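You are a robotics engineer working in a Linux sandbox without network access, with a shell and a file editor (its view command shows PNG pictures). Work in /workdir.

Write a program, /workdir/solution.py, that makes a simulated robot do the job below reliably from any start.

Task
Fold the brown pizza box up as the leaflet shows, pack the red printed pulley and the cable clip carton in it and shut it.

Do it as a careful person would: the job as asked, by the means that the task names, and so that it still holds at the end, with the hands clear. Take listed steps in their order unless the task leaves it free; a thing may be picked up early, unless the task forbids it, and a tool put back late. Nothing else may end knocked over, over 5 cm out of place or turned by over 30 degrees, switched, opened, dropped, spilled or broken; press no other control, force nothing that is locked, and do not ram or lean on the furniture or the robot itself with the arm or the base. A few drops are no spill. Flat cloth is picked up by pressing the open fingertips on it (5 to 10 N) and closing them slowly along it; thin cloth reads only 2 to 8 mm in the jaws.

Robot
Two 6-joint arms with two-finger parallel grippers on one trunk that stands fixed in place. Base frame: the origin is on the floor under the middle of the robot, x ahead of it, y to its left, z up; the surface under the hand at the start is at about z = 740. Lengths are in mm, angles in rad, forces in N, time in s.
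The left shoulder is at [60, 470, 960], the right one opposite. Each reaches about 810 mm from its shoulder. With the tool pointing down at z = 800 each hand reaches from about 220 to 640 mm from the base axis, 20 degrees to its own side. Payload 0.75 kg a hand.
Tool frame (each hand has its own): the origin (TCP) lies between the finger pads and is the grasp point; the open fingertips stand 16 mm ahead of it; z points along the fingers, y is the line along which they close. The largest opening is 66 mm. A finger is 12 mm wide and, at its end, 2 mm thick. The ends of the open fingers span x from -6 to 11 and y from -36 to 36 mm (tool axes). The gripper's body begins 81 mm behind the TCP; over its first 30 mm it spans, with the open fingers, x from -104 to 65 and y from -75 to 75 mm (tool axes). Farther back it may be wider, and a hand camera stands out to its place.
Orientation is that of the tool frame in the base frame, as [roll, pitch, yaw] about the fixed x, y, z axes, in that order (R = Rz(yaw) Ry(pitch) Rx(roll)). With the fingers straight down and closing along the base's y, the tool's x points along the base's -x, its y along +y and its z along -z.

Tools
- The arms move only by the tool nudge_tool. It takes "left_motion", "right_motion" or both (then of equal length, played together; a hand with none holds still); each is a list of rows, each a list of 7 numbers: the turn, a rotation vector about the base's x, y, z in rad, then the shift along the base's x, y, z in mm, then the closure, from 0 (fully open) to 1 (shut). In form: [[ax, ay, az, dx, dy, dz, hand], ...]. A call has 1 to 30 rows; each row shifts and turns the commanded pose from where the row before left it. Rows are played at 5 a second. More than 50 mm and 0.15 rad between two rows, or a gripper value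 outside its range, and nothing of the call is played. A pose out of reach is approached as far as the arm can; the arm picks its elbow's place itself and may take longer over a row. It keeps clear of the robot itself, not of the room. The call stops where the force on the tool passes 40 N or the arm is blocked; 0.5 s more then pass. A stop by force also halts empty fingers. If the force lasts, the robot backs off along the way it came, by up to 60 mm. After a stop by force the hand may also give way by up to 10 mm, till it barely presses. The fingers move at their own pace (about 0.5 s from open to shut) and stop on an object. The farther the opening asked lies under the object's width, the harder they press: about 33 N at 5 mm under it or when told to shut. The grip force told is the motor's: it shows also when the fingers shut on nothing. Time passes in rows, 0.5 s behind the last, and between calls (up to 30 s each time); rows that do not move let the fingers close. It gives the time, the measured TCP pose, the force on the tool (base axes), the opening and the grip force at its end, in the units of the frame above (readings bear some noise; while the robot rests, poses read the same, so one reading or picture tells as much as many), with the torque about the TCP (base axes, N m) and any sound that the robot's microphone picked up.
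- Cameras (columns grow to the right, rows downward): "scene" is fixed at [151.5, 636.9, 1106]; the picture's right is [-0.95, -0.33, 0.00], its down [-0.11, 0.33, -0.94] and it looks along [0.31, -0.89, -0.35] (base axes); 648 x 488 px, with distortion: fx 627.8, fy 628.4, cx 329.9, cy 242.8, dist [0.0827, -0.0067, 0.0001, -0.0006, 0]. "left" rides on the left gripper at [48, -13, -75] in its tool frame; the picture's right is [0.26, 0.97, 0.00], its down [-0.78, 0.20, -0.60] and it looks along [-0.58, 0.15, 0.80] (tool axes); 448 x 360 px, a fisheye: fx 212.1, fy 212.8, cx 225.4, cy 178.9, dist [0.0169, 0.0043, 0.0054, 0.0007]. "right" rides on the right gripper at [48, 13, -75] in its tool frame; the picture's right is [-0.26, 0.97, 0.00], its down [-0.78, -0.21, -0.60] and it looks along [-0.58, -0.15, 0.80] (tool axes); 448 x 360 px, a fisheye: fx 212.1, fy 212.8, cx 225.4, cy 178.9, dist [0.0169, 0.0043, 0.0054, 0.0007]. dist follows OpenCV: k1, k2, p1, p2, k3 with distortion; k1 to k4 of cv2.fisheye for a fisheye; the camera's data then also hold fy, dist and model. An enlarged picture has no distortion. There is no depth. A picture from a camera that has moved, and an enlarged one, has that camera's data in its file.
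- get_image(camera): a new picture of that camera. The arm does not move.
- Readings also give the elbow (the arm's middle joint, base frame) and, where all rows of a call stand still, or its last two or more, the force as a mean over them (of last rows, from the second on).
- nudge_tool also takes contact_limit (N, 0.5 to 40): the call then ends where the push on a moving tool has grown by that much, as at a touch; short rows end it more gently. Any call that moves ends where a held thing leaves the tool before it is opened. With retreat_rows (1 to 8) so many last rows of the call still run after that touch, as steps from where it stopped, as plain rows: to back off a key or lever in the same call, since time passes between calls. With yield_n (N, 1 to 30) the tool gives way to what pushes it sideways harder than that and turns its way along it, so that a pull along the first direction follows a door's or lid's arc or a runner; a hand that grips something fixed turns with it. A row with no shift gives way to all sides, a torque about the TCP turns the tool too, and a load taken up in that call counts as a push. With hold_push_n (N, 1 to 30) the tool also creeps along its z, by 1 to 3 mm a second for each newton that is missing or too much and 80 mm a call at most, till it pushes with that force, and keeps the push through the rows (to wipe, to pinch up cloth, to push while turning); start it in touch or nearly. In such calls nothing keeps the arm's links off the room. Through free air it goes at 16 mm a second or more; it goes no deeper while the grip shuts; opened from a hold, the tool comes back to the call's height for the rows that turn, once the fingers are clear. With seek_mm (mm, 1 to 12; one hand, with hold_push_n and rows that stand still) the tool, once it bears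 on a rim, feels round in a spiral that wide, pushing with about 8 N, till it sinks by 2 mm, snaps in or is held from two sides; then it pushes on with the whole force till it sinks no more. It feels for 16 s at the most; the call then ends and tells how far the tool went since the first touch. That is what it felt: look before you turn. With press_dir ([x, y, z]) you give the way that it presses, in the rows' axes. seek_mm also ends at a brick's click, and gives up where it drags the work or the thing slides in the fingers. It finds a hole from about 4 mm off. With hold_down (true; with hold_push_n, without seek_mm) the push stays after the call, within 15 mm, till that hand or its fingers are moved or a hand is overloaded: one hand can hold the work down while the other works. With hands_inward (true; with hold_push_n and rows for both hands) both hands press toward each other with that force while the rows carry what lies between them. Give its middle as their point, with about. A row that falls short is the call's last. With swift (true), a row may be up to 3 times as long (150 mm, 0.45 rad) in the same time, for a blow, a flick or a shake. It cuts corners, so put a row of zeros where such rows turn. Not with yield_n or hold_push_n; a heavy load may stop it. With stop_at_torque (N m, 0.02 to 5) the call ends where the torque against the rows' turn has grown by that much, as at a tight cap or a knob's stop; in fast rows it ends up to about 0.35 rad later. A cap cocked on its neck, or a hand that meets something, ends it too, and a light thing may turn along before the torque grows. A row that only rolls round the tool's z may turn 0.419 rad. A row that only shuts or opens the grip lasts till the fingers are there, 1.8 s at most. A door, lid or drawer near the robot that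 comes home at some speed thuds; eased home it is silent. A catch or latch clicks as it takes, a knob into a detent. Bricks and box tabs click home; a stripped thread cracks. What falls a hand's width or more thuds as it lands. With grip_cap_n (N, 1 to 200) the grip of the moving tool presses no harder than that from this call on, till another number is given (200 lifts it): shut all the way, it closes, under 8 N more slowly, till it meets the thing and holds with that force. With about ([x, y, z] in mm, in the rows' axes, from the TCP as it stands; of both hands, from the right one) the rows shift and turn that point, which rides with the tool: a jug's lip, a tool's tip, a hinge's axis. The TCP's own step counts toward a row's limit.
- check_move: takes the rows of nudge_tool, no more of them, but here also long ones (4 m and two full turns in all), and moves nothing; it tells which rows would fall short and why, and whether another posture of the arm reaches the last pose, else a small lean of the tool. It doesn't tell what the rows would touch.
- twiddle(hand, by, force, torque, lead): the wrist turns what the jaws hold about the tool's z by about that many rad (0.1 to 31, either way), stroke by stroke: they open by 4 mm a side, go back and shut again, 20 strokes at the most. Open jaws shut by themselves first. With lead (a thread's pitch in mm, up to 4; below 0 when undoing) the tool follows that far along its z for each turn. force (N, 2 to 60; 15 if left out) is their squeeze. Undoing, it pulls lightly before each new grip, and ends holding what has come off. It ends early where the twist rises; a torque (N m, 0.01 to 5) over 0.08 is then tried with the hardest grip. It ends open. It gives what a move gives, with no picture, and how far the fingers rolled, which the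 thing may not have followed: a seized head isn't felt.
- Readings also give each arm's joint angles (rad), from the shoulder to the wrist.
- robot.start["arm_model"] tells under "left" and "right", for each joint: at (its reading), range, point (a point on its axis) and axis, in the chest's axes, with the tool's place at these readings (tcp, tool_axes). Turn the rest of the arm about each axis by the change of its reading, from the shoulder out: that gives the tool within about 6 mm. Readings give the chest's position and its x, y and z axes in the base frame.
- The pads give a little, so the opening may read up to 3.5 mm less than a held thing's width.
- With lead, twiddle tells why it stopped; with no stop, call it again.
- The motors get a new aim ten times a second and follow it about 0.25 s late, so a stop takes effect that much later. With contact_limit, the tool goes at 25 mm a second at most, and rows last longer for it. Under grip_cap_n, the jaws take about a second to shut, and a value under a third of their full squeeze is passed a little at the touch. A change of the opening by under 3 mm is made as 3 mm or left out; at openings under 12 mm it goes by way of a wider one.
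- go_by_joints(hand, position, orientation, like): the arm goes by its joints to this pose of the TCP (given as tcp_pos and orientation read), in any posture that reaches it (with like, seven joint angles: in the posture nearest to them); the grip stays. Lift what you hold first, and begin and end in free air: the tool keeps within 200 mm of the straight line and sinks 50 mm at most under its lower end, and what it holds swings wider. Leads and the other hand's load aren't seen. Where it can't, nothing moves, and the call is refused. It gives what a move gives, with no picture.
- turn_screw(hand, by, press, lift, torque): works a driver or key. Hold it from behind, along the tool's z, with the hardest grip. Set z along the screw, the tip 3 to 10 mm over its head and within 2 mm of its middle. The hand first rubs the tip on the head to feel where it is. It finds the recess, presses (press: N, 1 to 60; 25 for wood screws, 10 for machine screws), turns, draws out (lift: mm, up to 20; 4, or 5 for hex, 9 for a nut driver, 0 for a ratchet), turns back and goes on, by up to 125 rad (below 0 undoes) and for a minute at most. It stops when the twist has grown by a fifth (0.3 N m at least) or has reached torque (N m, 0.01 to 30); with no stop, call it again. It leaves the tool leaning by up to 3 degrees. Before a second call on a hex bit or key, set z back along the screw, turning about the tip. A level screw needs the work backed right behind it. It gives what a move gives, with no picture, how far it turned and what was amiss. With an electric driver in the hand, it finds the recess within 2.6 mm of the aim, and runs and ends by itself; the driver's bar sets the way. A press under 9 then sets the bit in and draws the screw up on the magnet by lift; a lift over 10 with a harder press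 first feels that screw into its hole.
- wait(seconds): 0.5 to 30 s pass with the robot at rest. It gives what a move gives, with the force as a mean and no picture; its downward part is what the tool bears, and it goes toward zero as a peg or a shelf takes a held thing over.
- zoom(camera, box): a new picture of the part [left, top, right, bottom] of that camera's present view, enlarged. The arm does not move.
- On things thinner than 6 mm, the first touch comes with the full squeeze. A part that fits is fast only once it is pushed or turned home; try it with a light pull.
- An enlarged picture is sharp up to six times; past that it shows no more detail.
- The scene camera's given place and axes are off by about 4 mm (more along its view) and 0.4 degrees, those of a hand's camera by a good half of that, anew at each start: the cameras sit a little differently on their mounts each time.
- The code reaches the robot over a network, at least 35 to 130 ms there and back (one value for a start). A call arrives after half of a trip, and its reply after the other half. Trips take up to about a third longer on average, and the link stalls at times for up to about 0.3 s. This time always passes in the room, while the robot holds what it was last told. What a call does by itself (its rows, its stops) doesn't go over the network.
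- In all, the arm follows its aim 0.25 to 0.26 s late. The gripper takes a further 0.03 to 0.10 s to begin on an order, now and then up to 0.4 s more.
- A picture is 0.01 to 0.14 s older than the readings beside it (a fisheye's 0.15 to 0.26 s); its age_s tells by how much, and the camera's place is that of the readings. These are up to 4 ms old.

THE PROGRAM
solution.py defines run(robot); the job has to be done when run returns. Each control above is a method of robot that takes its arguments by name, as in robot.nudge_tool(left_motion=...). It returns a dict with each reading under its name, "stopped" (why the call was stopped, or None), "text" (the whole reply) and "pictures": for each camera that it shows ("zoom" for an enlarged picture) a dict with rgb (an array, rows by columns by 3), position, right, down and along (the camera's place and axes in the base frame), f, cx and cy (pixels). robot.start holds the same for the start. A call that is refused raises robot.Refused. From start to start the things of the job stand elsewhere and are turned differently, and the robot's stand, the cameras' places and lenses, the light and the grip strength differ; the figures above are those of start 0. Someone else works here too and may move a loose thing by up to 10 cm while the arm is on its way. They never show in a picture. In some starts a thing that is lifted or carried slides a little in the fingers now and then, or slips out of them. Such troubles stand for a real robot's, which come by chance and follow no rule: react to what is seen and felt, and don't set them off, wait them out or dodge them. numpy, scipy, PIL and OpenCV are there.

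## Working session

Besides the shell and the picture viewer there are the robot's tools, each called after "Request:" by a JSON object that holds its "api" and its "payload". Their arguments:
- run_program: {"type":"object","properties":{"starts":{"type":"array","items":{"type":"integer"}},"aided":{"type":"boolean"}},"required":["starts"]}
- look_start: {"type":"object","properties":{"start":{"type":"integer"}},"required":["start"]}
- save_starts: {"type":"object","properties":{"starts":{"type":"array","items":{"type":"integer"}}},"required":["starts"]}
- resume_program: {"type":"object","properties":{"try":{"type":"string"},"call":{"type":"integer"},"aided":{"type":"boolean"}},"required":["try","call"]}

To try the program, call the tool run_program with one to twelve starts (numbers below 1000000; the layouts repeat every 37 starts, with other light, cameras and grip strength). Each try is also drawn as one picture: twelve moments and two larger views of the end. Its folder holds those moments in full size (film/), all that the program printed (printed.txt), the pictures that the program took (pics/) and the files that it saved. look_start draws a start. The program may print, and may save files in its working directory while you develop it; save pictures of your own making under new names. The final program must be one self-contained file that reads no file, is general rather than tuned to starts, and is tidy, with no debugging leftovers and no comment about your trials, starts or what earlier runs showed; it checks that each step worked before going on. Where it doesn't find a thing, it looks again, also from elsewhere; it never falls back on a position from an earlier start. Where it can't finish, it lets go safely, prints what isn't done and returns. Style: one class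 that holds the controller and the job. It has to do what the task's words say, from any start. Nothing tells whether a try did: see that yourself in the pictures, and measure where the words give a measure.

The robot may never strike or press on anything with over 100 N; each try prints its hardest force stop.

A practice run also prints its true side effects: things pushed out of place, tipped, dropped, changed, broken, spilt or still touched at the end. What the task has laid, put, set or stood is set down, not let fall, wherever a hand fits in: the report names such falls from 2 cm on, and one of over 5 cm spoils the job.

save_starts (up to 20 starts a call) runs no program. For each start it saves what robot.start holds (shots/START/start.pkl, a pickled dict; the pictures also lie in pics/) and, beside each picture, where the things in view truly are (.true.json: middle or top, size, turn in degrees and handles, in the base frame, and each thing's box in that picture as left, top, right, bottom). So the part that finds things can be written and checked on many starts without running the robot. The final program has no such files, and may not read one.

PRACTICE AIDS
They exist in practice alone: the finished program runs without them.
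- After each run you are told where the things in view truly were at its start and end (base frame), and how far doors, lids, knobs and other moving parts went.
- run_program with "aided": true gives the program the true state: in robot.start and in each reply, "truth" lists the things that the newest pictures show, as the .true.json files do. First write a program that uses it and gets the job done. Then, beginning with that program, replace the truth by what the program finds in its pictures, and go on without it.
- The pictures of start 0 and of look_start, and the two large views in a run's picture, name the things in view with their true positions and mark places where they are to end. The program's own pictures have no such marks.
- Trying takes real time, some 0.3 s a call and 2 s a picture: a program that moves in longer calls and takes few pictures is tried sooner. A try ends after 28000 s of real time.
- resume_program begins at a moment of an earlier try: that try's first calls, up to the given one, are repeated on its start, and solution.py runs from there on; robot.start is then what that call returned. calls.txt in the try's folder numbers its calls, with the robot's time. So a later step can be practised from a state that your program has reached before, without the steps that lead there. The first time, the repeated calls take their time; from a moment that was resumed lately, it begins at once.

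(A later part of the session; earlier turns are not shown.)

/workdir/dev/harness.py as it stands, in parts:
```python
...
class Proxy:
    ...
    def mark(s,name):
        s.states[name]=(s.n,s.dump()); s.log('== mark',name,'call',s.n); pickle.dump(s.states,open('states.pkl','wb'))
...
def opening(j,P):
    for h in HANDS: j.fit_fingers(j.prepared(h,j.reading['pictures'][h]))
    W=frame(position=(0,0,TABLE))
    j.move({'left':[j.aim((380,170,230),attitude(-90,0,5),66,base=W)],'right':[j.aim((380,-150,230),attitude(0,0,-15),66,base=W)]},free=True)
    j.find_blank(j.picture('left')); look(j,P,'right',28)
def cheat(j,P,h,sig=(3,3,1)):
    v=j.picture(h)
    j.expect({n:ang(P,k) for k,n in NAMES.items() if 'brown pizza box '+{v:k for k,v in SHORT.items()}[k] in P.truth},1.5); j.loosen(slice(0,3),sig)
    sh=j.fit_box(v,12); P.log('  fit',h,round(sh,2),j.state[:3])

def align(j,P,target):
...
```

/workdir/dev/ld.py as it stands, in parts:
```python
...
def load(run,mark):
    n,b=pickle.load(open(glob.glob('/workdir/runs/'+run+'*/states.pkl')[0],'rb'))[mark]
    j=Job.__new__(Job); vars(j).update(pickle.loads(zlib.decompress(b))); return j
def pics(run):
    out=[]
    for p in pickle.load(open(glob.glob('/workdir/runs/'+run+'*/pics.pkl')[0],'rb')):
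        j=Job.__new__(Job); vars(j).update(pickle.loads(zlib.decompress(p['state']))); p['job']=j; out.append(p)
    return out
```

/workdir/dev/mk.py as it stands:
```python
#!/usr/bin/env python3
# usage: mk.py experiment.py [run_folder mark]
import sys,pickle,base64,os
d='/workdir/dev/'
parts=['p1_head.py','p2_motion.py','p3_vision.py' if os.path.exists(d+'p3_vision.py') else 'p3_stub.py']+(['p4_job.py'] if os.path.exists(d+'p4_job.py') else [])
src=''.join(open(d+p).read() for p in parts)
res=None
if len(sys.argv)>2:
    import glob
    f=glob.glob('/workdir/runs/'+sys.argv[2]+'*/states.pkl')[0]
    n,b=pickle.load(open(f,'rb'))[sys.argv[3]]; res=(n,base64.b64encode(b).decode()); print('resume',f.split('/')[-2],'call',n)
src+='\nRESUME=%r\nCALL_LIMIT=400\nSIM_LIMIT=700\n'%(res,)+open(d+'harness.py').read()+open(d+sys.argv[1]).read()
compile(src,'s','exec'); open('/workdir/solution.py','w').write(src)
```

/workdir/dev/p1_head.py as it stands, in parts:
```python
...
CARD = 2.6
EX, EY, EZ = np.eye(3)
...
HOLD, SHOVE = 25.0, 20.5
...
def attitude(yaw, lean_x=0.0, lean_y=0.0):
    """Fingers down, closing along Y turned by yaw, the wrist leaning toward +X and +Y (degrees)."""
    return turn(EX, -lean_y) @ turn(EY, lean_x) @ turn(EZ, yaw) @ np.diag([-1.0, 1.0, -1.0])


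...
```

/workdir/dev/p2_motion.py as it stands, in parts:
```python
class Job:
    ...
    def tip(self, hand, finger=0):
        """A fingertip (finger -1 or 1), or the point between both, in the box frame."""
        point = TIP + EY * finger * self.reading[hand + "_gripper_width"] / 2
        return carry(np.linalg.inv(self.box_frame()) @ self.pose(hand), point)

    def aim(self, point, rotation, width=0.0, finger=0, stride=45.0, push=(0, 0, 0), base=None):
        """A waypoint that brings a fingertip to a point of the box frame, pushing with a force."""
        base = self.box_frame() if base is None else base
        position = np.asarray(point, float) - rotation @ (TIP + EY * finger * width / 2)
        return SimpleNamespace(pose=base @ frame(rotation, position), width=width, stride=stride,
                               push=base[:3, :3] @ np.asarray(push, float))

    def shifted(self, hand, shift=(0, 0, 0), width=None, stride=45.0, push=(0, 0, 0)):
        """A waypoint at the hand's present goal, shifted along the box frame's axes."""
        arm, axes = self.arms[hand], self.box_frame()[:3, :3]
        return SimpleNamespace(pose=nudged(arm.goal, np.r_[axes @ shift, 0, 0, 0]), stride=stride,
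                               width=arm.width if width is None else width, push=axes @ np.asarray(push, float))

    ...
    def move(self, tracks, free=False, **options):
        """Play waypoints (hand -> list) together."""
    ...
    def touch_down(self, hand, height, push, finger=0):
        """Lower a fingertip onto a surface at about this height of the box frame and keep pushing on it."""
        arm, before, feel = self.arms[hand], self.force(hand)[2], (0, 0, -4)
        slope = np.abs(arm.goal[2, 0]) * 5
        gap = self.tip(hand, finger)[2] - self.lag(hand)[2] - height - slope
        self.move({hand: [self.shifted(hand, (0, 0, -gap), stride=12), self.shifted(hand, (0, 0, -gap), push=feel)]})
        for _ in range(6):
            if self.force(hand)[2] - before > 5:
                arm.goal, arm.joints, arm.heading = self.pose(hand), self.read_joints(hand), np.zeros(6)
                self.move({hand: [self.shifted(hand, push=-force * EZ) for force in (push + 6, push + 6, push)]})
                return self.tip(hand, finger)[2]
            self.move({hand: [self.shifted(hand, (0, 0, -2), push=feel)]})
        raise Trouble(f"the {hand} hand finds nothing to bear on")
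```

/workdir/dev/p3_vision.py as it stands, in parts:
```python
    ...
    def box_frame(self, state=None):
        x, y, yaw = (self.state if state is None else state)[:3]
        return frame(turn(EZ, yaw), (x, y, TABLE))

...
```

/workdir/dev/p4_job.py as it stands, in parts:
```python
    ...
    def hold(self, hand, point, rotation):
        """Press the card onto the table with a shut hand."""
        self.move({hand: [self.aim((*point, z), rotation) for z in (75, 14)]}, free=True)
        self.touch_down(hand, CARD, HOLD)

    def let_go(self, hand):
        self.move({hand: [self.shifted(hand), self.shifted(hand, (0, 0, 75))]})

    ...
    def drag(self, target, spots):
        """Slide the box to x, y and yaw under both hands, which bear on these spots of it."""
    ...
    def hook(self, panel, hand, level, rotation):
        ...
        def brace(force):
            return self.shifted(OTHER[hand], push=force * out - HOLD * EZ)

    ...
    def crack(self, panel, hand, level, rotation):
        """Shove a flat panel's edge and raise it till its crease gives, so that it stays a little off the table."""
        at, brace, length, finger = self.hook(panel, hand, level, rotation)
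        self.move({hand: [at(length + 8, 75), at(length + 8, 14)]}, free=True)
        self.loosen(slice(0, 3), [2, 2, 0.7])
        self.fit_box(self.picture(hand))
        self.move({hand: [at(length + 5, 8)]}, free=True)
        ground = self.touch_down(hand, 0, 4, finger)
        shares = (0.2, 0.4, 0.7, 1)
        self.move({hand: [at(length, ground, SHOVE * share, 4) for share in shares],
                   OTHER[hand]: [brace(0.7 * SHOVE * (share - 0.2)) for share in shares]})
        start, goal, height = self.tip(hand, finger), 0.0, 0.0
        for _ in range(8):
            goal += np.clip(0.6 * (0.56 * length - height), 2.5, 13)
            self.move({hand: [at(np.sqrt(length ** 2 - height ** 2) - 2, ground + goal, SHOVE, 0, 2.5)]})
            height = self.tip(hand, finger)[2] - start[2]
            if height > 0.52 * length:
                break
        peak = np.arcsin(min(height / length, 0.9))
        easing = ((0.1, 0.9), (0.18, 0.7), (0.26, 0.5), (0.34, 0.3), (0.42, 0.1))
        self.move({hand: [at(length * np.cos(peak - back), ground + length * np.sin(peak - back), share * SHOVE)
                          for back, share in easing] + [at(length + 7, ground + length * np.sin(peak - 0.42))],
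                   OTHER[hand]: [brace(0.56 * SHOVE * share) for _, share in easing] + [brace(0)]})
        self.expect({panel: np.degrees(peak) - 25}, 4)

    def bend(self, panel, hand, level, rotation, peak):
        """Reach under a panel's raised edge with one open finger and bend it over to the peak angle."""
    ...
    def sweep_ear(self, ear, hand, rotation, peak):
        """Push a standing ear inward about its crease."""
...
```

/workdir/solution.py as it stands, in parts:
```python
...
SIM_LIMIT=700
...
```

Request:
{"api": "run_program", "payload": {"starts": [9,10], "aided": true}}

```text
start 9: the program ran to its end; ended at 28 s after 21 calls; force stops 1, the hardest at 43 N; side effects: none; picture: runs/028_start9/film.png
truly, at the start (base frame, mm): brown pizza box middle [393.0, 12.0, 741.0], turned 178.0 degrees; red printed pulley middle [570.0, -9.0, 748.0], turned 13.0 degrees; brown pizza box inside top [393.0, 11.0, 743.0], turned 178.0 degrees; cable clip carton middle [612.0, -105.0, 748.0], turned 76.0 degrees; brown pizza box right front ear middle [291.0, 128.0, 741.0], turned to -0.0 degrees (shut 90.0, open 0.0); brown pizza box front wall middle [396.0, 123.0, 741.0], turned to -0.0 degrees (shut 90.0, open 0.0); brown pizza box wall top middle [397.0, 151.0, 741.0], turned to -0.0 degrees (shut 90.0, open 0.0); brown pizza box right side middle [287.0, 16.0, 741.0], turned to 0.0 degrees (shut 90.0, open 0.0); brown pizza box inner wall middle [398.0, 179.0, 741.0], turned to 0.0 degrees (shut 90.0, open 0.0); brown pizza box left front ear middle [502.0, 121.0, 741.0], turned to -0.0 degrees (shut 90.0, open 0.0); brown pizza box left side middle [499.0, 9.0, 741.0], turned to 0.0 degrees (shut 90.0, open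 0.0); brown pizza box right back ear middle [283.0, -95.0, 741.0], turned to 0.0 degrees (shut 90.0, open 0.0); brown pizza box back wall middle [389.0, -99.0, 741.0], turned to -0.0 degrees (shut 90.0, open 0.0); brown pizza box right lid wing middle [290.0, -205.0, 741.0], turned to 0.0 degrees (shut 90.0, open 0.0); brown pizza box lid middle [386.0, -205.0, 741.0], turned to 0.0 degrees (shut 90.0, open 0.0); red scrap tray middle [455.0, 295.0, 754.0], turned -90.0 degrees
truly, at the end (base frame, mm): brown pizza box middle [387.0, 41.0, 741.0], turned 177.0 degrees; red printed pulley middle [570.0, -9.0, 748.0], turned 13.0 degrees; brown pizza box inside top [387.0, 39.0, 743.0], turned 177.0 degrees; cable clip carton middle [612.0, -105.0, 748.0], turned 76.0 degrees; brown pizza box left side middle [493.0, 35.0, 742.0], turned to 0.1 degrees (shut 90.0, open 0.0); brown pizza box left front ear middle [500.0, 147.0, 742.0], turned to 0.0 degrees (shut 90.0, open 0.0); brown pizza box front wall middle [394.0, 152.0, 742.0], turned to 0.1 degrees (shut 90.0, open 0.0); brown pizza box wall top middle [395.0, 180.0, 742.0], turned to 0.4 degrees (shut 90.0, open 0.0); brown pizza box right side middle [281.0, 47.0, 742.0], turned to 0.1 degrees (shut 90.0, open 0.0); brown pizza box right front ear middle [288.0, 159.0, 742.0], turned to 0.1 degrees (shut 90.0, open 0.0); brown pizza box inner wall middle [397.0, 207.0, 742.0], turned to -0.0 degrees (shut 90.0, open 0.0); brown pizza box back wall middle [381.0, -70.0, 741.0], turned to 0.0 degrees (shut 90.0, open 0.0); brown pizza box left back ear middle [487.0, -76.0, 742.0], turned to 0.2 degrees (shut 90.0, open 0.0); brown pizza box right back ear middle [275.0, -64.0, 742.0], turned to 0.0 degrees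 (shut 90.0, open 0.0); red scrap tray middle [455.0, 295.0, 754.0], turned -90.0 degrees; brown pizza box lid middle [375.0, -176.0, 741.0], turned to -0.0 degrees (shut 90.0, open 0.0)
truly, parts that move: brown pizza box right front ear turns from 90 (shut) to 0 (open) degrees: -0 at the start, -0 to 0.1 on the way, 0.1 at the end; brown pizza box front wall turns from 90 (shut) to 0 (open) degrees: -0 at the start, -0 to 0.1 on the way, 0.1 at the end; brown pizza box wall top turns from 90 (shut) to 0 (open) degrees: -0 at the start, -0 to 0.4 on the way, 0.4 at the end; brown pizza box right side turns from 90 (shut) to 0 (open) degrees: 0 at the start, 0 to 0.1 on the way, 0.1 at the end; brown pizza box inner wall turns from 90 (shut) to 0 (open) degrees: 0 at the start, 0 to 0 on the way, -0 at the end; brown pizza box left front ear turns from 90 (shut) to 0 (open) degrees: -0 at the start, -0 to -0 on the way, 0 at the end; brown pizza box left side turns from 90 (shut) to 0 (open) degrees: 0 at the start, 0 to 0.2 on the way, 0.1 at the end; brown pizza box right back ear turns from 90 (shut) to 0 (open) degrees: 0 at the start, 0 to 0 on the way, 0 at the end
EXC Trouble('stopped in row 4 (right hand): the force on the tool passed its limit at 43 N (the readings are from after the stop); the commanded pose is now the measured one')

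start 10: the program ran to its end; ended at 104 s after 78 calls; force stops 0; side effects: order box is still touched; picture: runs/028_start10/film.png
truly, at the start (base frame, mm): brown pizza box middle [323.0, -103.0, 741.0], turned 148.0 degrees; red printed pulley middle [548.0, 37.0, 748.0], turned 163.0 degrees; brown pizza box inside top [322.0, -105.0, 743.0], turned 148.0 degrees; cable clip carton middle [538.0, -215.0, 748.0], turned -80.0 degrees; brown pizza box right front ear middle [292.0, 48.0, 741.0], turned to -0.0 degrees (shut 90.0, open 0.0); brown pizza box inner wall middle [411.0, 38.0, 741.0], turned to -0.0 degrees (shut 90.0, open 0.0); brown pizza box wall top middle [396.0, 15.0, 741.0], turned to -0.0 degrees (shut 90.0, open 0.0); brown pizza box front wall middle [381.0, -9.0, 741.0], turned to -0.0 degrees (shut 90.0, open 0.0); brown pizza box left back ear middle [354.0, -253.0, 741.0], turned to 0.0 degrees (shut 90.0, open 0.0); brown pizza box left side middle [413.0, -159.0, 741.0], turned to -0.0 degrees (shut 90.0, open 0.0); brown pizza box back wall middle [264.0, -198.0, 741.0], turned to -0.0 degrees (shut 90.0, open 0.0); brown pizza box right side middle [233.0, -47.0, 741.0], turned to 0.0 degrees (shut 90.0, open 0.0); brown pizza box left front ear middle [472.0, -64.0, 741.0], turned to -0.0 degrees (shut 90.0, open 0.0); brown pizza box left lid wing middle [288.0, -341.0, 741.0], turned to 0.0 degrees (shut 90.0, open 0.0); brown pizza box lid middle [208.0, -288.0, 741.0], turned to -0.0 degrees (shut 90.0, open 0.0); red scrap tray middle [455.0, 295.0, 754.0], turned -90.0 degrees
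truly, at the end (base frame, mm): brown pizza box middle [387.0, 60.0, 741.0], turned 171.0 degrees; red printed pulley middle [548.0, 37.0, 748.0], turned 163.0 degrees; brown pizza box inside top [387.0, 58.0, 743.0], turned 171.0 degrees; cable clip carton middle [538.0, -215.0, 748.0], turned -80.0 degrees; brown pizza box front wall middle [405.0, 170.0, 742.0], turned to 0.1 degrees (shut 90.0, open 0.0); brown pizza box left front ear middle [471.0, 137.0, 777.0], turned to 76.6 degrees (shut 90.0, open 0.0); brown pizza box left side middle [480.0, 45.0, 763.0], turned to 59.2 degrees (shut 90.0, open 0.0); brown pizza box right front ear middle [335.0, 158.0, 777.0], turned to 78.9 degrees (shut 90.0, open 0.0); brown pizza box wall top middle [410.0, 197.0, 742.0], turned to 0.3 degrees (shut 90.0, open 0.0); brown pizza box right side middle [296.0, 75.0, 763.0], turned to 62.2 degrees (shut 90.0, open 0.0); brown pizza box inner wall middle [414.0, 224.0, 742.0], turned to 0.0 degrees (shut 90.0, open 0.0); brown pizza box back wall middle [369.0, -50.0, 741.0], turned to 0.1 degrees (shut 90.0, open 0.0); brown pizza box left back ear middle [463.0, -65.0, 762.0], turned to -1.1 degrees (shut 90.0, open 0.0); brown pizza box right back ear middle [278.0, -34.0, 763.0], turned to 0.3 degrees (shut 90.0, open 0.0); red scrap tray middle [455.0, 295.0, 754.0], turned -90.0 degrees; brown pizza box lid middle [352.0, -155.0, 742.0], turned to -0.1 degrees (shut 90.0, open 0.0)
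truly, parts that move: brown pizza box right front ear turns from 90 (shut) to 0 (open) degrees: -0 at the start, -9.2 to 156.3 on the way, 78.9 at the end; brown pizza box inner wall turns from 90 (shut) to 0 (open) degrees: -0 at the start, -0 to -0 on the way, 0 at the end; brown pizza box wall top turns from 90 (shut) to 0 (open) degrees: -0 at the start, -0 to 0.3 on the way, 0.3 at the end; brown pizza box front wall turns from 90 (shut) to 0 (open) degrees: -0 at the start, -0 to 0.1 on the way, 0.1 at the end; brown pizza box left back ear turns from 90 (shut) to 0 (open) degrees: 0 at the start, -1.8 to 0.2 on the way, -1.1 at the end; brown pizza box left side turns from 90 (shut) to 0 (open) degrees: -0 at the start, -0 to 135.7 on the way, 59.2 at the end; brown pizza box back wall turns from 90 (shut) to 0 (open) degrees: -0 at the start, -0.1 to 0.1 on the way, 0.1 at the end; brown pizza box right side turns from 90 (shut) to 0 (open) degrees: 0 at the start, 0 to 140.4 on the way, 62.2 at the end
```

```bash
cd /workdir; ./lk 028; W=150 ./lk 028 'R tip.*F\[[^]]* [23][0-9.]+\]' | sed 's/L tip.*R tip/R tip/' | cut -c1-90
```

```text
028_start10
#2 pic left box[323 -103 741] -32 
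#3 pic right box[323 -103 741] -32 
#11 pic left box[387 52 742] -11 nS=0.5
#12 pic right box[387 52 742] -11 nS=0.5
#20 pic left box[384 55 742] -9 nS=0.5
#21 pic right box[384 55 742] -9 nS=0.5
== mark aligned call 21
#26 pic left box[384 55 741] -9 nS=0.5
#37 pic left box[385 56 741] -9 nS=0.5 fS=13.2
#50 pic left box[385 58 741] -9 fS=68.3 fFE=-1.1 fBE=-1.1
#59 pic left box[387 59 741] -9 nS=11.7 fS=68.3 fFE=-1.1 fBE=-1.1
#68 pic left box[387 60 741] -9 nS=70.1 fS=68.3 fFE=-1.1 fBE=-1.1
== mark walls call 68
#73 pic left box[387 60 741] -9 nS=62.2 fS=68.3 nFE=79.0 fFE=-1.1 fBE=-1.1
#78 pic left box[387 60 741] -9 nS=62.2 fS=59.2 nFE=78.9 fFE=76.6 fBE=-1.1
== mark ears call 78
028_start9
#2 pic left box[393 12 741] -2 
#3 pic right box[393 12 741] -2 
#11 pic left box[387 39 742] -3 
#12 pic right box[387 39 742] -3 
== mark aligned call 12
#17 pic left box[388 41 741] -4 
#21 28s L tip[98.5 49.6 11.1] lag[0.1 -0.5 -0.1] F[2.6 -0.9 0.6] w66 R tip[-11.2 46.6 7.8] lag[3.2 -0.4 0] F[-0.8 -2.4 1.8] w0 box[387 41 741] -3 !! stopped in row 4 (rig
 raise Trouble(self.reading["stopped"] or "a hand fell short of its way")
<run_path>.Trouble: stopped in row 4 (right hand): the force on the tool passed its limit at 43 N (the readings are from after the stop); the commanded pose is now the me
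06:43:29
028_start10
#4 8s R tip[53.8 -131.5 19.4] lag[-1.4 -1.3 3.5] F[1.2 0.8 2.1] w0 box[323 -103 741] -32
#13 20s R tip[-24.9 -132.1 16.3] lag[-1.7 -2 0.4] F[0 0 2.] w0 box[387 52 742] -11 nS=0.5
#22 30s R tip[-12.2 43.2 13.4] lag[2.6 -2.7 -0.4] F[-1.8 -5.4 2.5] w0 box[384 55 742] -9 n
#24 32s R tip[-10.9 45.7 7.9] lag[0.4 0.1 -0.6] F[-5.2 -10.2 32.4] w0 box[384 55 741] -9 n
#32 40s R tip[-11.2 48.3 7.8] lag[-0.4 2.1 -0.7] F[-13.9 -5.9 34.2] w0 box[385 55 741] -
#36 46s R tip[-11.2 47.2 8.1] lag[-0.4 0.9 -0.4] F[-3.5 -9.8 31.4] w0 box[385 56 741] -9 n
#42 54s R tip[-11.1 47.4 8.1] lag[-0.3 1.5 -0.4] F[-6 -4.2 29.4] w0 box[385 56 741] -9
#43 57s R tip[-11.2 47.2 8.1] lag[-0.4 1.3 -0.4] F[-0.9 -3.5 31.1] w0 box[385 56 741] -9 
#48 63s R tip[20.6 46.1 8.1] lag[0.5 0.1 -0.4] F[-4.2 -13.2 34.4] w0 box[385 58 741] -9 fS
#54 70s R tip[20.3 44 8.2] lag[0.4 -0.1 -0.3] F[6.9 -13.7 29.5] w0 box[386 59 741] -9 fS=6
#58 76s R tip[21.8 46.2 8.1] lag[1.8 2.1 -0.5] F[-0.2 -5.3 32.7] w0 box[387 59 741] -9 nS=
#64 84s R tip[20.8 46.3 8.2] lag[1.7 2 -0.4] F[2.2 -5 29.8] w0 box[387 60 741] -9 nS=77.4 
#65 86s R tip[21.2 46.7 8.1] lag[2.1 2.4 -0.6] F[1.1 0.2 32] w0 box[387 60 741] -9 nS=14
028_start9
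#15 21s R tip[-12.8 46.8 7.3] lag[0.8 0.3 -0.4] F[-6.1 -11.9 34.3] w0 box[388 40 741] -4 
06:43:29
```

```bash
cd /workdir/dev; python3 - <<'E'
s=open('p2_motion.py').read()
s=s.replace('''                self.move({hand: [self.shifted(hand, push=-force * EZ) for force in (push + 6, push + 6, push)]})
                return self.tip(hand, finger)[2]
''','''                self.move({hand: [self.shifted(hand, push=-push * EZ)] * 2})
                return self.tip(hand, finger)[2]
''')
open('p2_motion.py','w').write(s)
s=open('p4_job.py').read()
s=s.replace('''        self.touch_down(hand, CARD, HOLD)
''','''        self.touch_down(hand, CARD, 16)
        self.bearing, wanted = -16 * EZ, 16
        for force in (HOLD + 6, HOLD):
            self.bearing = self.bearing + self.box_frame()[:3, :3].T @ self.force(hand) - force * EZ
            self.move({hand: [self.shifted(hand, push=self.bearing)] * 2})
''').replace("self.bearing, wanted = -16 * EZ, 16","self.bearing = -16 * EZ").replace("push=force * out - HOLD * EZ)","push=force * out + self.bearing)")
open('p4_job.py','w').write(s)
E
cat > e11.py <<'E'
CALL_LIMIT=150; SIM_LIMIT=260
def experiment(j,P):
    opening(j,P)
    align(j,P,(388,55,-5))
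    P.mark('aligned')
    B=attitude(-90,0,-37)
    for name,sg,R in (('far wall',1,attitude(-82,8,28)),('near wall',-1,attitude(-98,-8,15))):
        j.hold('right',(-15*sg,46),B)
        j.crack(name,'left',52,R)
        cheat(j,P,'left')
        j.bend(name,'left',52,R,138)
        if sg>0: j.let_go('right')
    j.move({'left':[j.aim((0,70,130),attitude(-90,0,15),66)]},free=True)
    cheat(j,P,'left')
    P.mark('walls')
    for ear in ('near front ear','far front ear'):
        j.sweep_ear(ear,'left',attitude(-90,0,22),145)
    j.let_go('right')
    j.move({'left':[j.aim((0,70,130),attitude(-90,0,15),66)],'right':[j.aim((0,-120,110),attitude(-90,0,-25),66)]},free=True)
    cheat(j,P,'left')
    P.mark('ears')
    j.hold('left',(0,10),attitude(-90,0,30))
    cheat(j,P,'right')
    for ear in ('near back ear','far back ear'):
        j.sweep_ear(ear,'right',attitude(-90,0,-25),145)
    j.let_go('left')
    j.move({'left':[j.aim((0,130,130),attitude(0,0,15),66)],'right':[j.aim((0,-40,110),attitude(-90,0,-30),66)]},free=True)
    cheat(j,P,'left'); cheat(j,P,'right')
    P.mark('ears4')
E
./mk.py e11.py
```

```text
(no output)
```

Request:
{"api": "run_program", "payload": {"starts": [9,10], "aided": true}}

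```text
start 9: the program ran to its end; ended at 101 s after 76 calls; force stops 0; side effects: order box is still touched; picture: runs/029_start9/film.png
truly, at the start (base frame, mm): brown pizza box middle [393.0, 12.0, 741.0], turned 178.0 degrees; red printed pulley middle [570.0, -9.0, 748.0], turned 13.0 degrees; brown pizza box inside top [393.0, 11.0, 743.0], turned 178.0 degrees; cable clip carton middle [612.0, -105.0, 748.0], turned 76.0 degrees; brown pizza box right front ear middle [291.0, 128.0, 741.0], turned to -0.0 degrees (shut 90.0, open 0.0); brown pizza box front wall middle [396.0, 123.0, 741.0], turned to -0.0 degrees (shut 90.0, open 0.0); brown pizza box wall top middle [397.0, 151.0, 741.0], turned to -0.0 degrees (shut 90.0, open 0.0); brown pizza box right side middle [287.0, 16.0, 741.0], turned to 0.0 degrees (shut 90.0, open 0.0); brown pizza box inner wall middle [398.0, 179.0, 741.0], turned to 0.0 degrees (shut 90.0, open 0.0); brown pizza box left front ear middle [502.0, 121.0, 741.0], turned to -0.0 degrees (shut 90.0, open 0.0); brown pizza box left side middle [499.0, 9.0, 741.0], turned to 0.0 degrees (shut 90.0, open 0.0); brown pizza box right back ear middle [283.0, -95.0, 741.0], turned to 0.0 degrees (shut 90.0, open 0.0); brown pizza box back wall middle [389.0, -99.0, 741.0], turned to -0.0 degrees (shut 90.0, open 0.0); brown pizza box right lid wing middle [290.0, -205.0, 741.0], turned to 0.0 degrees (shut 90.0, open 0.0); brown pizza box lid middle [386.0, -205.0, 741.0], turned to 0.0 degrees (shut 90.0, open 0.0); red scrap tray middle [455.0, 295.0, 754.0], turned -90.0 degrees
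truly, at the end (base frame, mm): brown pizza box middle [393.0, 38.0, 741.0], turned 172.0 degrees; red printed pulley middle [570.0, -9.0, 748.0], turned 13.0 degrees; brown pizza box inside top [393.0, 36.0, 743.0], turned 172.0 degrees; cable clip carton middle [612.0, -105.0, 748.0], turned 76.0 degrees; brown pizza box right back ear middle [278.0, -59.0, 756.0], turned to 0.0 degrees (shut 90.0, open 0.0); brown pizza box left side middle [485.0, 25.0, 764.0], turned to 63.8 degrees (shut 90.0, open 0.0); brown pizza box front wall middle [408.0, 148.0, 742.0], turned to 0.3 degrees (shut 90.0, open 0.0); brown pizza box right side middle [293.0, 51.0, 756.0], turned to 35.8 degrees (shut 90.0, open 0.0); brown pizza box right lid wing middle [269.0, -168.0, 742.0], turned to 0.1 degrees (shut 90.0, open 0.0); brown pizza box left front ear middle [473.0, 122.0, 775.0], turned to 68.2 degrees (shut 90.0, open 0.0); brown pizza box right front ear middle [321.0, 138.0, 779.0], turned to 77.4 degrees (shut 90.0, open 0.0); brown pizza box wall top middle [412.0, 176.0, 742.0], turned to 0.3 degrees (shut 90.0, open 0.0); brown pizza box back wall middle [379.0, -73.0, 741.0], turned to 0.1 degrees (shut 90.0, open 0.0); brown pizza box inner wall middle [415.0, 203.0, 742.0], turned to -0.0 degrees (shut 90.0, open 0.0); brown pizza box lid middle [365.0, -178.0, 741.0], turned to -0.1 degrees (shut 90.0, open 0.0); brown pizza box left back ear middle [471.0, -84.0, 763.0], turned to -1.0 degrees (shut 90.0, open 0.0)
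truly, parts that move: brown pizza box right front ear turns from 90 (shut) to 0 (open) degrees: -0 at the start, -1.1 to 153.4 on the way, 77.4 at the end; brown pizza box front wall turns from 90 (shut) to 0 (open) degrees: -0 at the start, -0 to 0.3 on the way, 0.3 at the end; brown pizza box wall top turns from 90 (shut) to 0 (open) degrees: -0 at the start, -0 to 0.3 on the way, 0.3 at the end; brown pizza box right side turns from 90 (shut) to 0 (open) degrees: 0 at the start, 0 to 68.7 on the way, 35.8 at the end; brown pizza box inner wall turns from 90 (shut) to 0 (open) degrees: 0 at the start, 0 to 0 on the way, -0 at the end; brown pizza box left front ear turns from 90 (shut) to 0 (open) degrees: -0 at the start, -1.9 to 136.6 on the way, 68.2 at the end; brown pizza box left side turns from 90 (shut) to 0 (open) degrees: 0 at the start, 0 to 135.7 on the way, 63.8 at the end; brown pizza box right back ear turns from 90 (shut) to 0 (open) degrees: 0 at the start, 0 to 0.1 on the way, 0 at the end
EXC Trouble('a hand fell short of its way')

start 10: the program ran to its end; ended at 128 s after 95 calls; force stops 0; side effects: none; picture: runs/029_start10/film.png
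truly, at the start (base frame, mm): brown pizza box middle [323.0, -103.0, 741.0], turned 148.0 degrees; red printed pulley middle [548.0, 37.0, 748.0], turned 163.0 degrees; brown pizza box inside top [322.0, -105.0, 743.0], turned 148.0 degrees; cable clip carton middle [538.0, -215.0, 748.0], turned -80.0 degrees; brown pizza box right front ear middle [292.0, 48.0, 741.0], turned to -0.0 degrees (shut 90.0, open 0.0); brown pizza box inner wall middle [411.0, 38.0, 741.0], turned to -0.0 degrees (shut 90.0, open 0.0); brown pizza box wall top middle [396.0, 15.0, 741.0], turned to -0.0 degrees (shut 90.0, open 0.0); brown pizza box front wall middle [381.0, -9.0, 741.0], turned to -0.0 degrees (shut 90.0, open 0.0); brown pizza box left back ear middle [354.0, -253.0, 741.0], turned to 0.0 degrees (shut 90.0, open 0.0); brown pizza box left side middle [413.0, -159.0, 741.0], turned to -0.0 degrees (shut 90.0, open 0.0); brown pizza box back wall middle [264.0, -198.0, 741.0], turned to -0.0 degrees (shut 90.0, open 0.0); brown pizza box right side middle [233.0, -47.0, 741.0], turned to 0.0 degrees (shut 90.0, open 0.0); brown pizza box left front ear middle [472.0, -64.0, 741.0], turned to -0.0 degrees (shut 90.0, open 0.0); brown pizza box left lid wing middle [288.0, -341.0, 741.0], turned to 0.0 degrees (shut 90.0, open 0.0); brown pizza box lid middle [208.0, -288.0, 741.0], turned to -0.0 degrees (shut 90.0, open 0.0); red scrap tray middle [455.0, 295.0, 754.0], turned -90.0 degrees
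truly, at the end (base frame, mm): brown pizza box middle [389.0, 57.0, 741.0], turned 171.0 degrees; red printed pulley middle [548.0, 37.0, 748.0], turned 163.0 degrees; brown pizza box inside top [388.0, 55.0, 743.0], turned 171.0 degrees; cable clip carton middle [538.0, -215.0, 748.0], turned -80.0 degrees; brown pizza box right back ear middle [305.0, -20.0, 776.0], turned to 76.9 degrees (shut 90.0, open 0.0); brown pizza box left back ear middle [443.0, -44.0, 776.0], turned to 73.9 degrees (shut 90.0, open 0.0); brown pizza box left front ear middle [471.0, 136.0, 776.0], turned to 73.3 degrees (shut 90.0, open 0.0); brown pizza box back wall middle [370.0, -53.0, 742.0], turned to 0.1 degrees (shut 90.0, open 0.0); brown pizza box right side middle [296.0, 72.0, 763.0], turned to 60.4 degrees (shut 90.0, open 0.0); brown pizza box right front ear middle [335.0, 158.0, 777.0], turned to 73.5 degrees (shut 90.0, open 0.0); brown pizza box left side middle [480.0, 41.0, 763.0], turned to 61.7 degrees (shut 90.0, open 0.0); brown pizza box wall top middle [411.0, 194.0, 742.0], turned to 0.4 degrees (shut 90.0, open 0.0); brown pizza box front wall middle [407.0, 166.0, 742.0], turned to 0.1 degrees (shut 90.0, open 0.0); brown pizza box inner wall middle [416.0, 221.0, 742.0], turned to 0.0 degrees (shut 90.0, open 0.0); red scrap tray middle [455.0, 295.0, 754.0], turned -90.0 degrees; brown pizza box lid middle [353.0, -158.0, 742.0], turned to -0.1 degrees (shut 90.0, open 0.0)
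truly, parts that move: brown pizza box right front ear turns from 90 (shut) to 0 (open) degrees: -0 at the start, -9.7 to 146.8 on the way, 73.5 at the end; brown pizza box inner wall turns from 90 (shut) to 0 (open) degrees: -0 at the start, -0 to -0 on the way, 0 at the end; brown pizza box wall top turns from 90 (shut) to 0 (open) degrees: -0 at the start, -0 to 0.5 on the way, 0.4 at the end; brown pizza box front wall turns from 90 (shut) to 0 (open) degrees: -0 at the start, -0 to 0.1 on the way, 0.1 at the end; brown pizza box left back ear turns from 90 (shut) to 0 (open) degrees: 0 at the start, -1.6 to 147.1 on the way, 73.9 at the end; brown pizza box left side turns from 90 (shut) to 0 (open) degrees: -0 at the start, -0 to 135.5 on the way, 61.7 at the end; brown pizza box back wall turns from 90 (shut) to 0 (open) degrees: -0 at the start, -0.1 to 0.1 on the way, 0.1 at the end; brown pizza box right side turns from 90 (shut) to 0 (open) degrees: 0 at the start, 0 to 140.6 on the way, 60.4 at the end
```

```bash
cd /workdir; ./lk 029; W=250 ./lk 029 'R tip.*F\[[^]]* [23][0-9.]+\]' | sed 's/L tip.*R tip/R tip/' | cut -c1-90 | grep -v 'F\[[^]]* [23]\.'
```

```text
029_start10
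#2 pic left box[323 -103 741] -32 
#3 pic right box[323 -103 741] -32 
#11 pic left box[387 52 742] -11 nBE=0.5 WT=0.5
#12 pic right box[387 52 742] -11 nBE=0.5 WT=0.5
#20 pic left box[384 55 742] -9 nBE=0.5 WT=0.5
#21 pic right box[384 55 742] -9 nBE=0.5 WT=0.5
== mark aligned call 21
#28 pic left box[385 57 741] -9 nBE=0.5 WT=0.5
#37 pic left box[386 57 741] -9 fS=11.7 nBE=0.5
#53 pic left box[387 60 741] -9 fS=68.1 fFE=-1.1 nBE=0.5 fBE=-1.2
#61 pic left box[387 60 741] -9 nS=11.6 fS=68.1 fFE=-1.1 nBE=0.5 fBE=-1.1
#70 pic left box[387 59 741] -9 nS=70.3 fS=68.1 fFE=-1.1 fBE=-1.1
== mark walls call 70
#79 pic left box[387 59 741] -9 nS=63.0 fS=60.0 nFE=73.6 fFE=73.3 fBE=-1.1
== mark ears call 79
#85 pic right box[388 57 741] -9 nS=63.0 fS=60.0 nFE=73.6 fFE=73.3 fBE=-1.1
#94 pic left box[389 57 741] -9 nS=60.4 fS=61.7 nFE=73.5 fFE=73.3 nBE=76.9 fBE=73.9
#95 pic right box[389 57 741] -9 nS=60.4 fS=61.7 nFE=73.5 fFE=73.3 nBE=76.9 fBE=73.9
== mark ears4 call 95
029_start9
#2 pic left box[393 12 741] -2 
#3 pic right box[393 12 741] -2 
#11 pic left box[387 39 742] -3 
#12 pic right box[387 39 742] -3 
== mark aligned call 12
#19 pic left box[387 41 741] -3 
#28 pic left box[387 41 741] -3 fS=11.9
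#43 pic left box[387 41 741] -3 fS=68.8 fFE=-1.0 fBE=-1.1
#51 pic left box[389 41 741] -4 fS=68.7 fFE=-1.0 fBE=-1.0
#60 pic left box[390 41 741] -4 nS=41.1 fS=68.7 fFE=-1.0 fBE=-1.0
== mark walls call 60
#69 pic left box[392 39 742] -8 nS=35.8 fS=63.8 nFE=77.5 fFE=68.3 fBE=-1.0
== mark ears call 69
#75 pic right box[393 38 741] -8 nS=35.8 fS=63.8 nFE=77.4 fFE=68.2 fBE=-1.0
#76 101s R tip[-123.2 -120 24.2] lag[0.2 -1.7 30.9] F[0.6 -0.4 1.5] w0 box[393 38 741] -8 nS=35.8 fS=63.8 nFE=77.4 fFE=68.2 fBE=-1.0 !! right hand out of reach, approache
 raise Trouble(self.reading["stopped"] or "a hand fell short of its way")
<run_path>.Trouble: a hand fell short of its way
06:50:15
029_start10
#7 11s R tip[52.7 -131.4 6] lag[-2.3 -1.2 2] F[-3.4 -9 21.3] w0 box[324 -104 742] -32 LID=
#24 31s R tip[-11.8 47.1 8.1] lag[0.4 0.1 -0.2] F[-2.1 -5.7 21.2] w0 box[385 57 741] -9 nB
#25 32s R tip[-11.4 46.9 7.9] lag[0.7 -0.1 -0.3] F[-2.4 -7.4 35.1] w0 box[385 57 741] -9 n
#26 33s R tip[-11.5 47 7.9] lag[0.5 0.1 -0.3] F[-3.1 -3.9 28.5] w0 box[385 57 741] -9 nBE=
#32 40s R tip[-12.4 48.4 8.1] lag[-0.4 1.9 -0.2] F[-14.4 1.6 24.9] w0 box[385 57 741] -9 n
#36 46s R tip[-12.1 46.9 8] lag[-0.2 0.4 -0.3] F[-1.2 -1.9 26.4] w0 box[386 57 741] -9 fS=
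#43 54s R tip[-13.1 47.1 8.1] lag[-0.1 0.7 -0.2] F[-4.5 -0.5 25.5] w0 box[386 57 741] -9 f
#44 56s R tip[-13.2 46.8 8] lag[-0.3 0.4 -0.2] F[-2.1 -1.4 23.7] w0 box[386 57 741] -9 fS=
#49 62s R tip[20.5 48 8.1] lag[0.5 1.4 -0.5] F[-6 -12.4 23.2] w0 box[387 60 741] -9 fS=68.
#50 63s R tip[20.7 47.6 8.1] lag[0.6 1 -0.4] F[0.8 -1.3 29.4] w0 box[387 60 741] -9 fS=68.
#51 64s R tip[20.6 47.8 8.2] lag[0.6 1.2 -0.3] F[-1.9 -1 26.2] w0 box[387 60 741] -9 fS=68
#57 70s R tip[20.3 44.2 8.3] lag[0.4 -0.1 -0.2] F[12.8 0.7 25.9] w0 box[387 60 741] -9 fS=
#60 75s R tip[20.9 45.7 8.1] lag[0.8 1.4 -0.5] F[3.2 4.9 30.1] w0 box[387 60 741] -9 nS=11
#67 85s R tip[21.5 45.7 8] lag[0.8 0.6 -0.5] F[1.1 4.9 23.2] w0 box[387 59 741] -9 nS=140.
029_start9
#15 20s R tip[-14 47.2 7.7] lag[0.3 0.1 -0.3] F[-3.9 -8.3 21.1] w0 box[387 41 741] -3 
#16 21s R tip[-14 47 7.8] lag[0.4 -0 -0.2] F[-3.2 -3.1 29.8] w0 box[387 41 741] -3 
#17 22s R tip[-14 46.9 7.7] lag[0.4 -0.2 -0.3] F[1.9 -1.3 30.1] w0 box[387 41 741] -3 
#23 28s R tip[-13 46.3 8.1] lag[1.8 -0.5 0] F[-6.6 7.4 28.7] w0 box[387 41 741] -3 
#27 35s R tip[-13.6 45.8 7.6] lag[1.1 -1 -0.4] F[0.9 -0 27] w0 box[387 41 741] -3 fS=11.9
#33 42s R tip[-14.3 44.5 7.7] lag[1 -0.9 -0.3] F[-1.5 0.1 28.7] w0 box[387 41 741] -3 fS=7
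#34 45s R tip[-14.2 44.3 7.6] lag[1.1 -1.1 -0.4] F[2.7 1.6 27.2] w0 box[386 41 741] -3 fS=
#40 52s R tip[19.1 46.5 7.9] lag[0.5 -0.1 -0.5] F[-2.5 -6.5 37.2] w0 box[387 41 741] -3 fS
#41 53s R tip[18.9 46.6 8] lag[0.3 0.1 -0.3] F[-1.7 -0.3 24.2] w0 box[387 41 741] -3 fS=68
#47 59s R tip[19 46.5 7.6] lag[0.9 -0.5 -0.8] F[10.3 -2.6 21] w0 box[387 41 741] -3 fS=68.
#50 65s R tip[18.5 46.6 7.9] lag[0.4 -0.3 -0.5] F[-1.7 1.5 20.5] w0 box[389 41 741] -4 fS=
#57 74s R tip[17.7 47.6 8] lag[1.5 -0.3 -0.4] F[1.4 4.8 20] w0 box[390 41 741] -4 nS=41.1 
06:50:15
```

```bash
cd /workdir; W=150 ./lg 029_start9 | grep -E '^#(4[2-9]|5[0-1]) ' | sed 's/ fS=.*//'; python3 - <<'E'
import pickle,cv2,numpy as np
ps=pickle.load(open('runs/029_start10/pics.pkl','rb'))
ims=[p['pic']['rgb'] for p in ps if p['n'] in (37,79,94,95)]
im=np.vstack([np.hstack(ims[:2]),np.hstack(ims[2:])])
cv2.imwrite('/tmp/a.png',cv2.resize(im[...,::-1],None,fx=1.6,fy=1.6,interpolation=cv2.INTER_CUBIC))
E
```

```text
#42 55s L tip[-109.2 49.1 25.8] lag[-3.1 0.7 6.2] F[0.6 -1.3 1.7] w66 box[387 41 741] -3
#43 pic left box[387 41 741] -3
#44 56s L tip[-102.1 50 15] lag[1.2 1.4 1.4] F[-3.6 3 2.4] w66 box[387 41 741] -3
#45 57s L tip[-101.1 49.8 10.1] lag[2.1 1.2 3.5] F[-6 10.2 18.8] w66 box[387 41 741] -3
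#46 58s L tip[-99.9 48 11.7] lag[1.1 -1.8 1.6] F[-2.4 2.1 -0.2] w66 box[387 41 741] -3
#47 59s L tip[-96.6 49.6 11.8] lag[1.7 0.8 0.1] F[-19.6 -0.5 0.4] w66 R tip[19 46.5 7.6] lag[0.9 -0.5 -0.8] F[10.3 -2.6 21] w0 box[387 41 741] -3
#48 61s L tip[-92.5 54.3 20.2] lag[3.8 5.3 -4.4] F[-19.3 0.1 -4.1] w66 box[389 41 741] -4 nS=9.8
#49 63s L tip[-43.4 74 43] lag[51.3 25.3 6.9] F[-0.1 0.2 -4] w66 box[389 41 741] -4
#50 65s L tip[-104.2 47.4 22.5] lag[0.9 -1.4 -0.4] F[3.3 -2.8 -3.4] w66 R tip[18.5 46.6 7.9] lag[0.4 -0.3 -0.5] F[-1.7 1.5 20.5] w0 box[389 41 741] -4
#51 pic left box[389 41 741] -4
```

View /tmp/a.png

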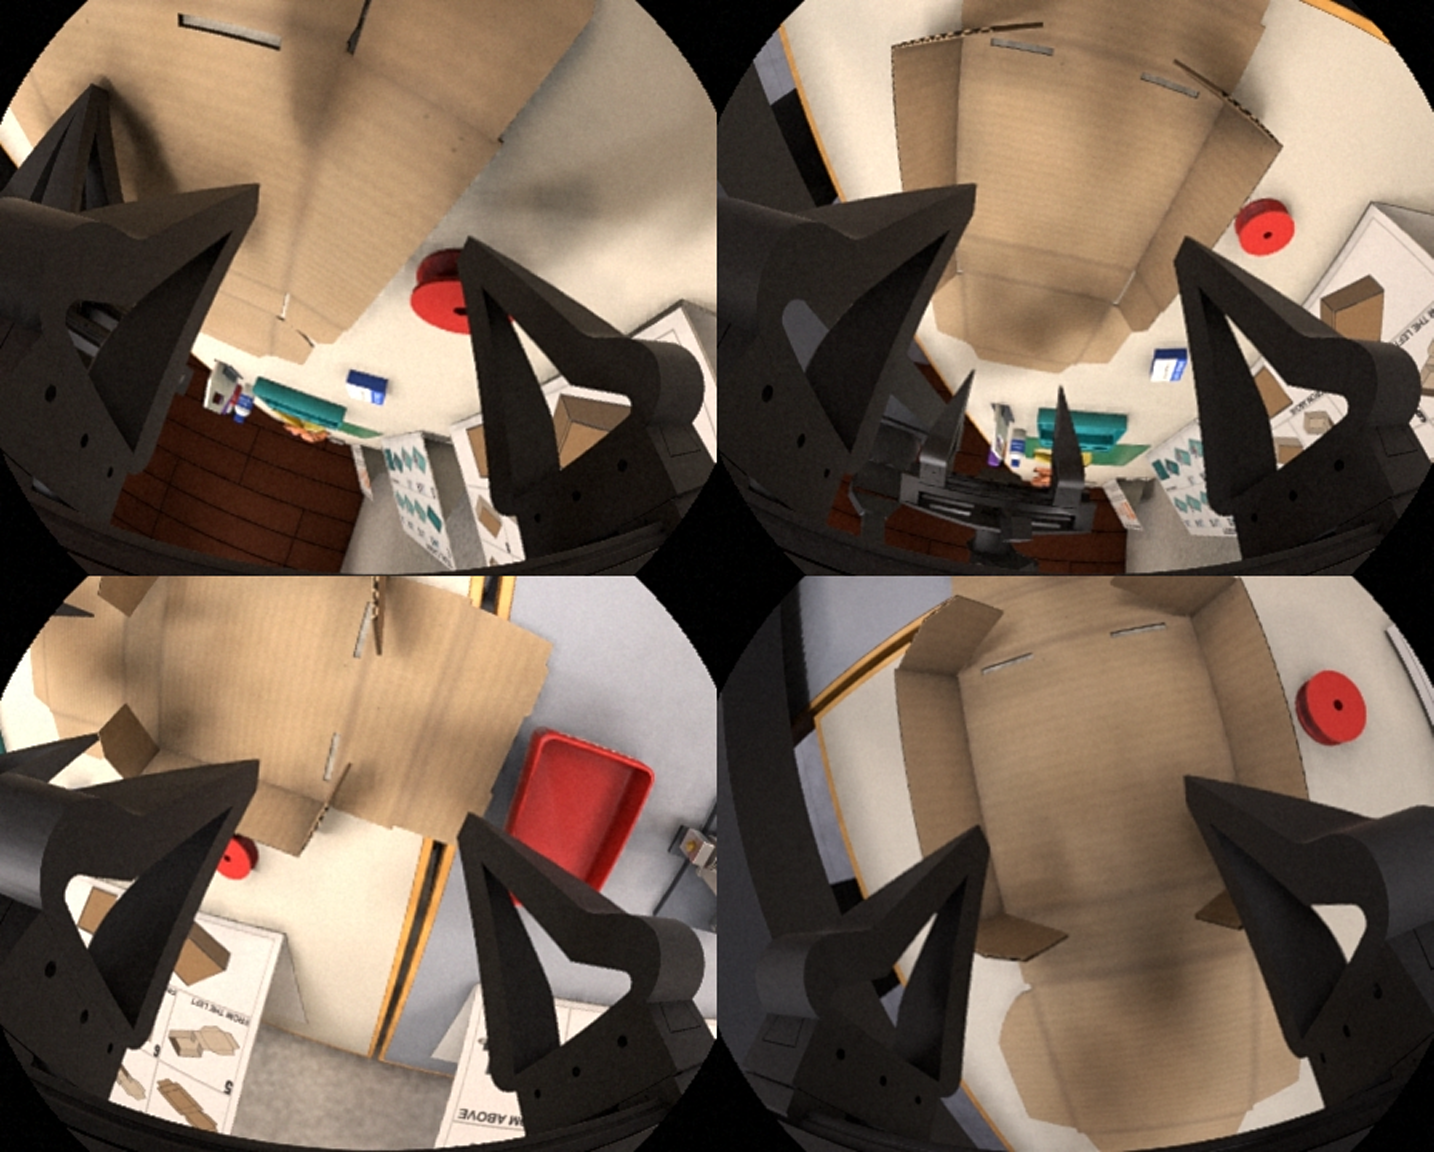

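```bash
cd /workdir/dev; python3 - <<'E'
s=open('p4_job.py').read()
s=s.replace("self.move({hand: [self.shifted(hand, push=self.bearing)] * 2})","self.move({hand: [self.shifted(hand, push=self.bearing)] * 4})")
s=s.replace("ground = self.touch_down(hand, 0, 4, finger)\n        shares","ground = self.touch_down(hand, 0, 9, finger)\n        shares").replace("at(length, ground, SHOVE * share, 4)","at(length, ground, SHOVE * share, 9)")
open('p4_job.py','w').write(s)
s=open('p2_motion.py').read()
s=s.replace("[self.shifted(hand, push=-push * EZ)] * 2","[self.shifted(hand, push=-push * EZ)] * 4")
open('p2_motion.py','w').write(s)
E
cat > e12.py <<'E'
CALL_LIMIT=150; SIM_LIMIT=260
def experiment(j,P):
    j.drag(np.array((388,-15,-8.)),{'left':(0,30),'right':(0,-190)})
    R=attitude(0,0,22)
    j.move({'left':[j.aim((0,150,130),R,66)],'right':[j.aim((0,-40,110),attitude(-90,0,-30),66)]},free=True)
    cheat(j,P,'right',(8,8,3)); cheat(j,P,'left')
    j.hold('right',(0,10),attitude(-90,0,-30))
    P.mark('held')
    hand='left'; finger=np.sign(R[1,1])
    def at(y,z,n=0,d=0,stride=45,w=40): return j.aim((0,y,z),R,w,finger,stride,(0,-n,-d))
    j.move({hand:[at(197,60),at(197,14)]},free=True)
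    cheat(j,P,'left')
    j.move({hand:[at(194,8)]},free=True)
    g=j.touch_down(hand,0,8,finger)
    j.move({hand:[at(189,g,n,8) for n in (2,5,9,12)]})
    for a in (5,10,16,22,28,34,40,46,52):
        r=102.5-6*min(a/35,1)**2
        j.move({hand:[at(86.6+r*np.cos(np.radians(a)),g+r*np.sin(np.radians(a)),12,0,3)]})
    j.move({hand:[j.shifted(hand,(0,10,0)),j.shifted(hand,(0,40,-10))]})
    j.move({'left':[j.aim((0,150,150),R,66)]},free=True)
    cheat(j,P,'left')
    P.mark('front')
E
./mk.py e12.py 029_start10 ears4
```

```text
resume 029_start10 call 95
```

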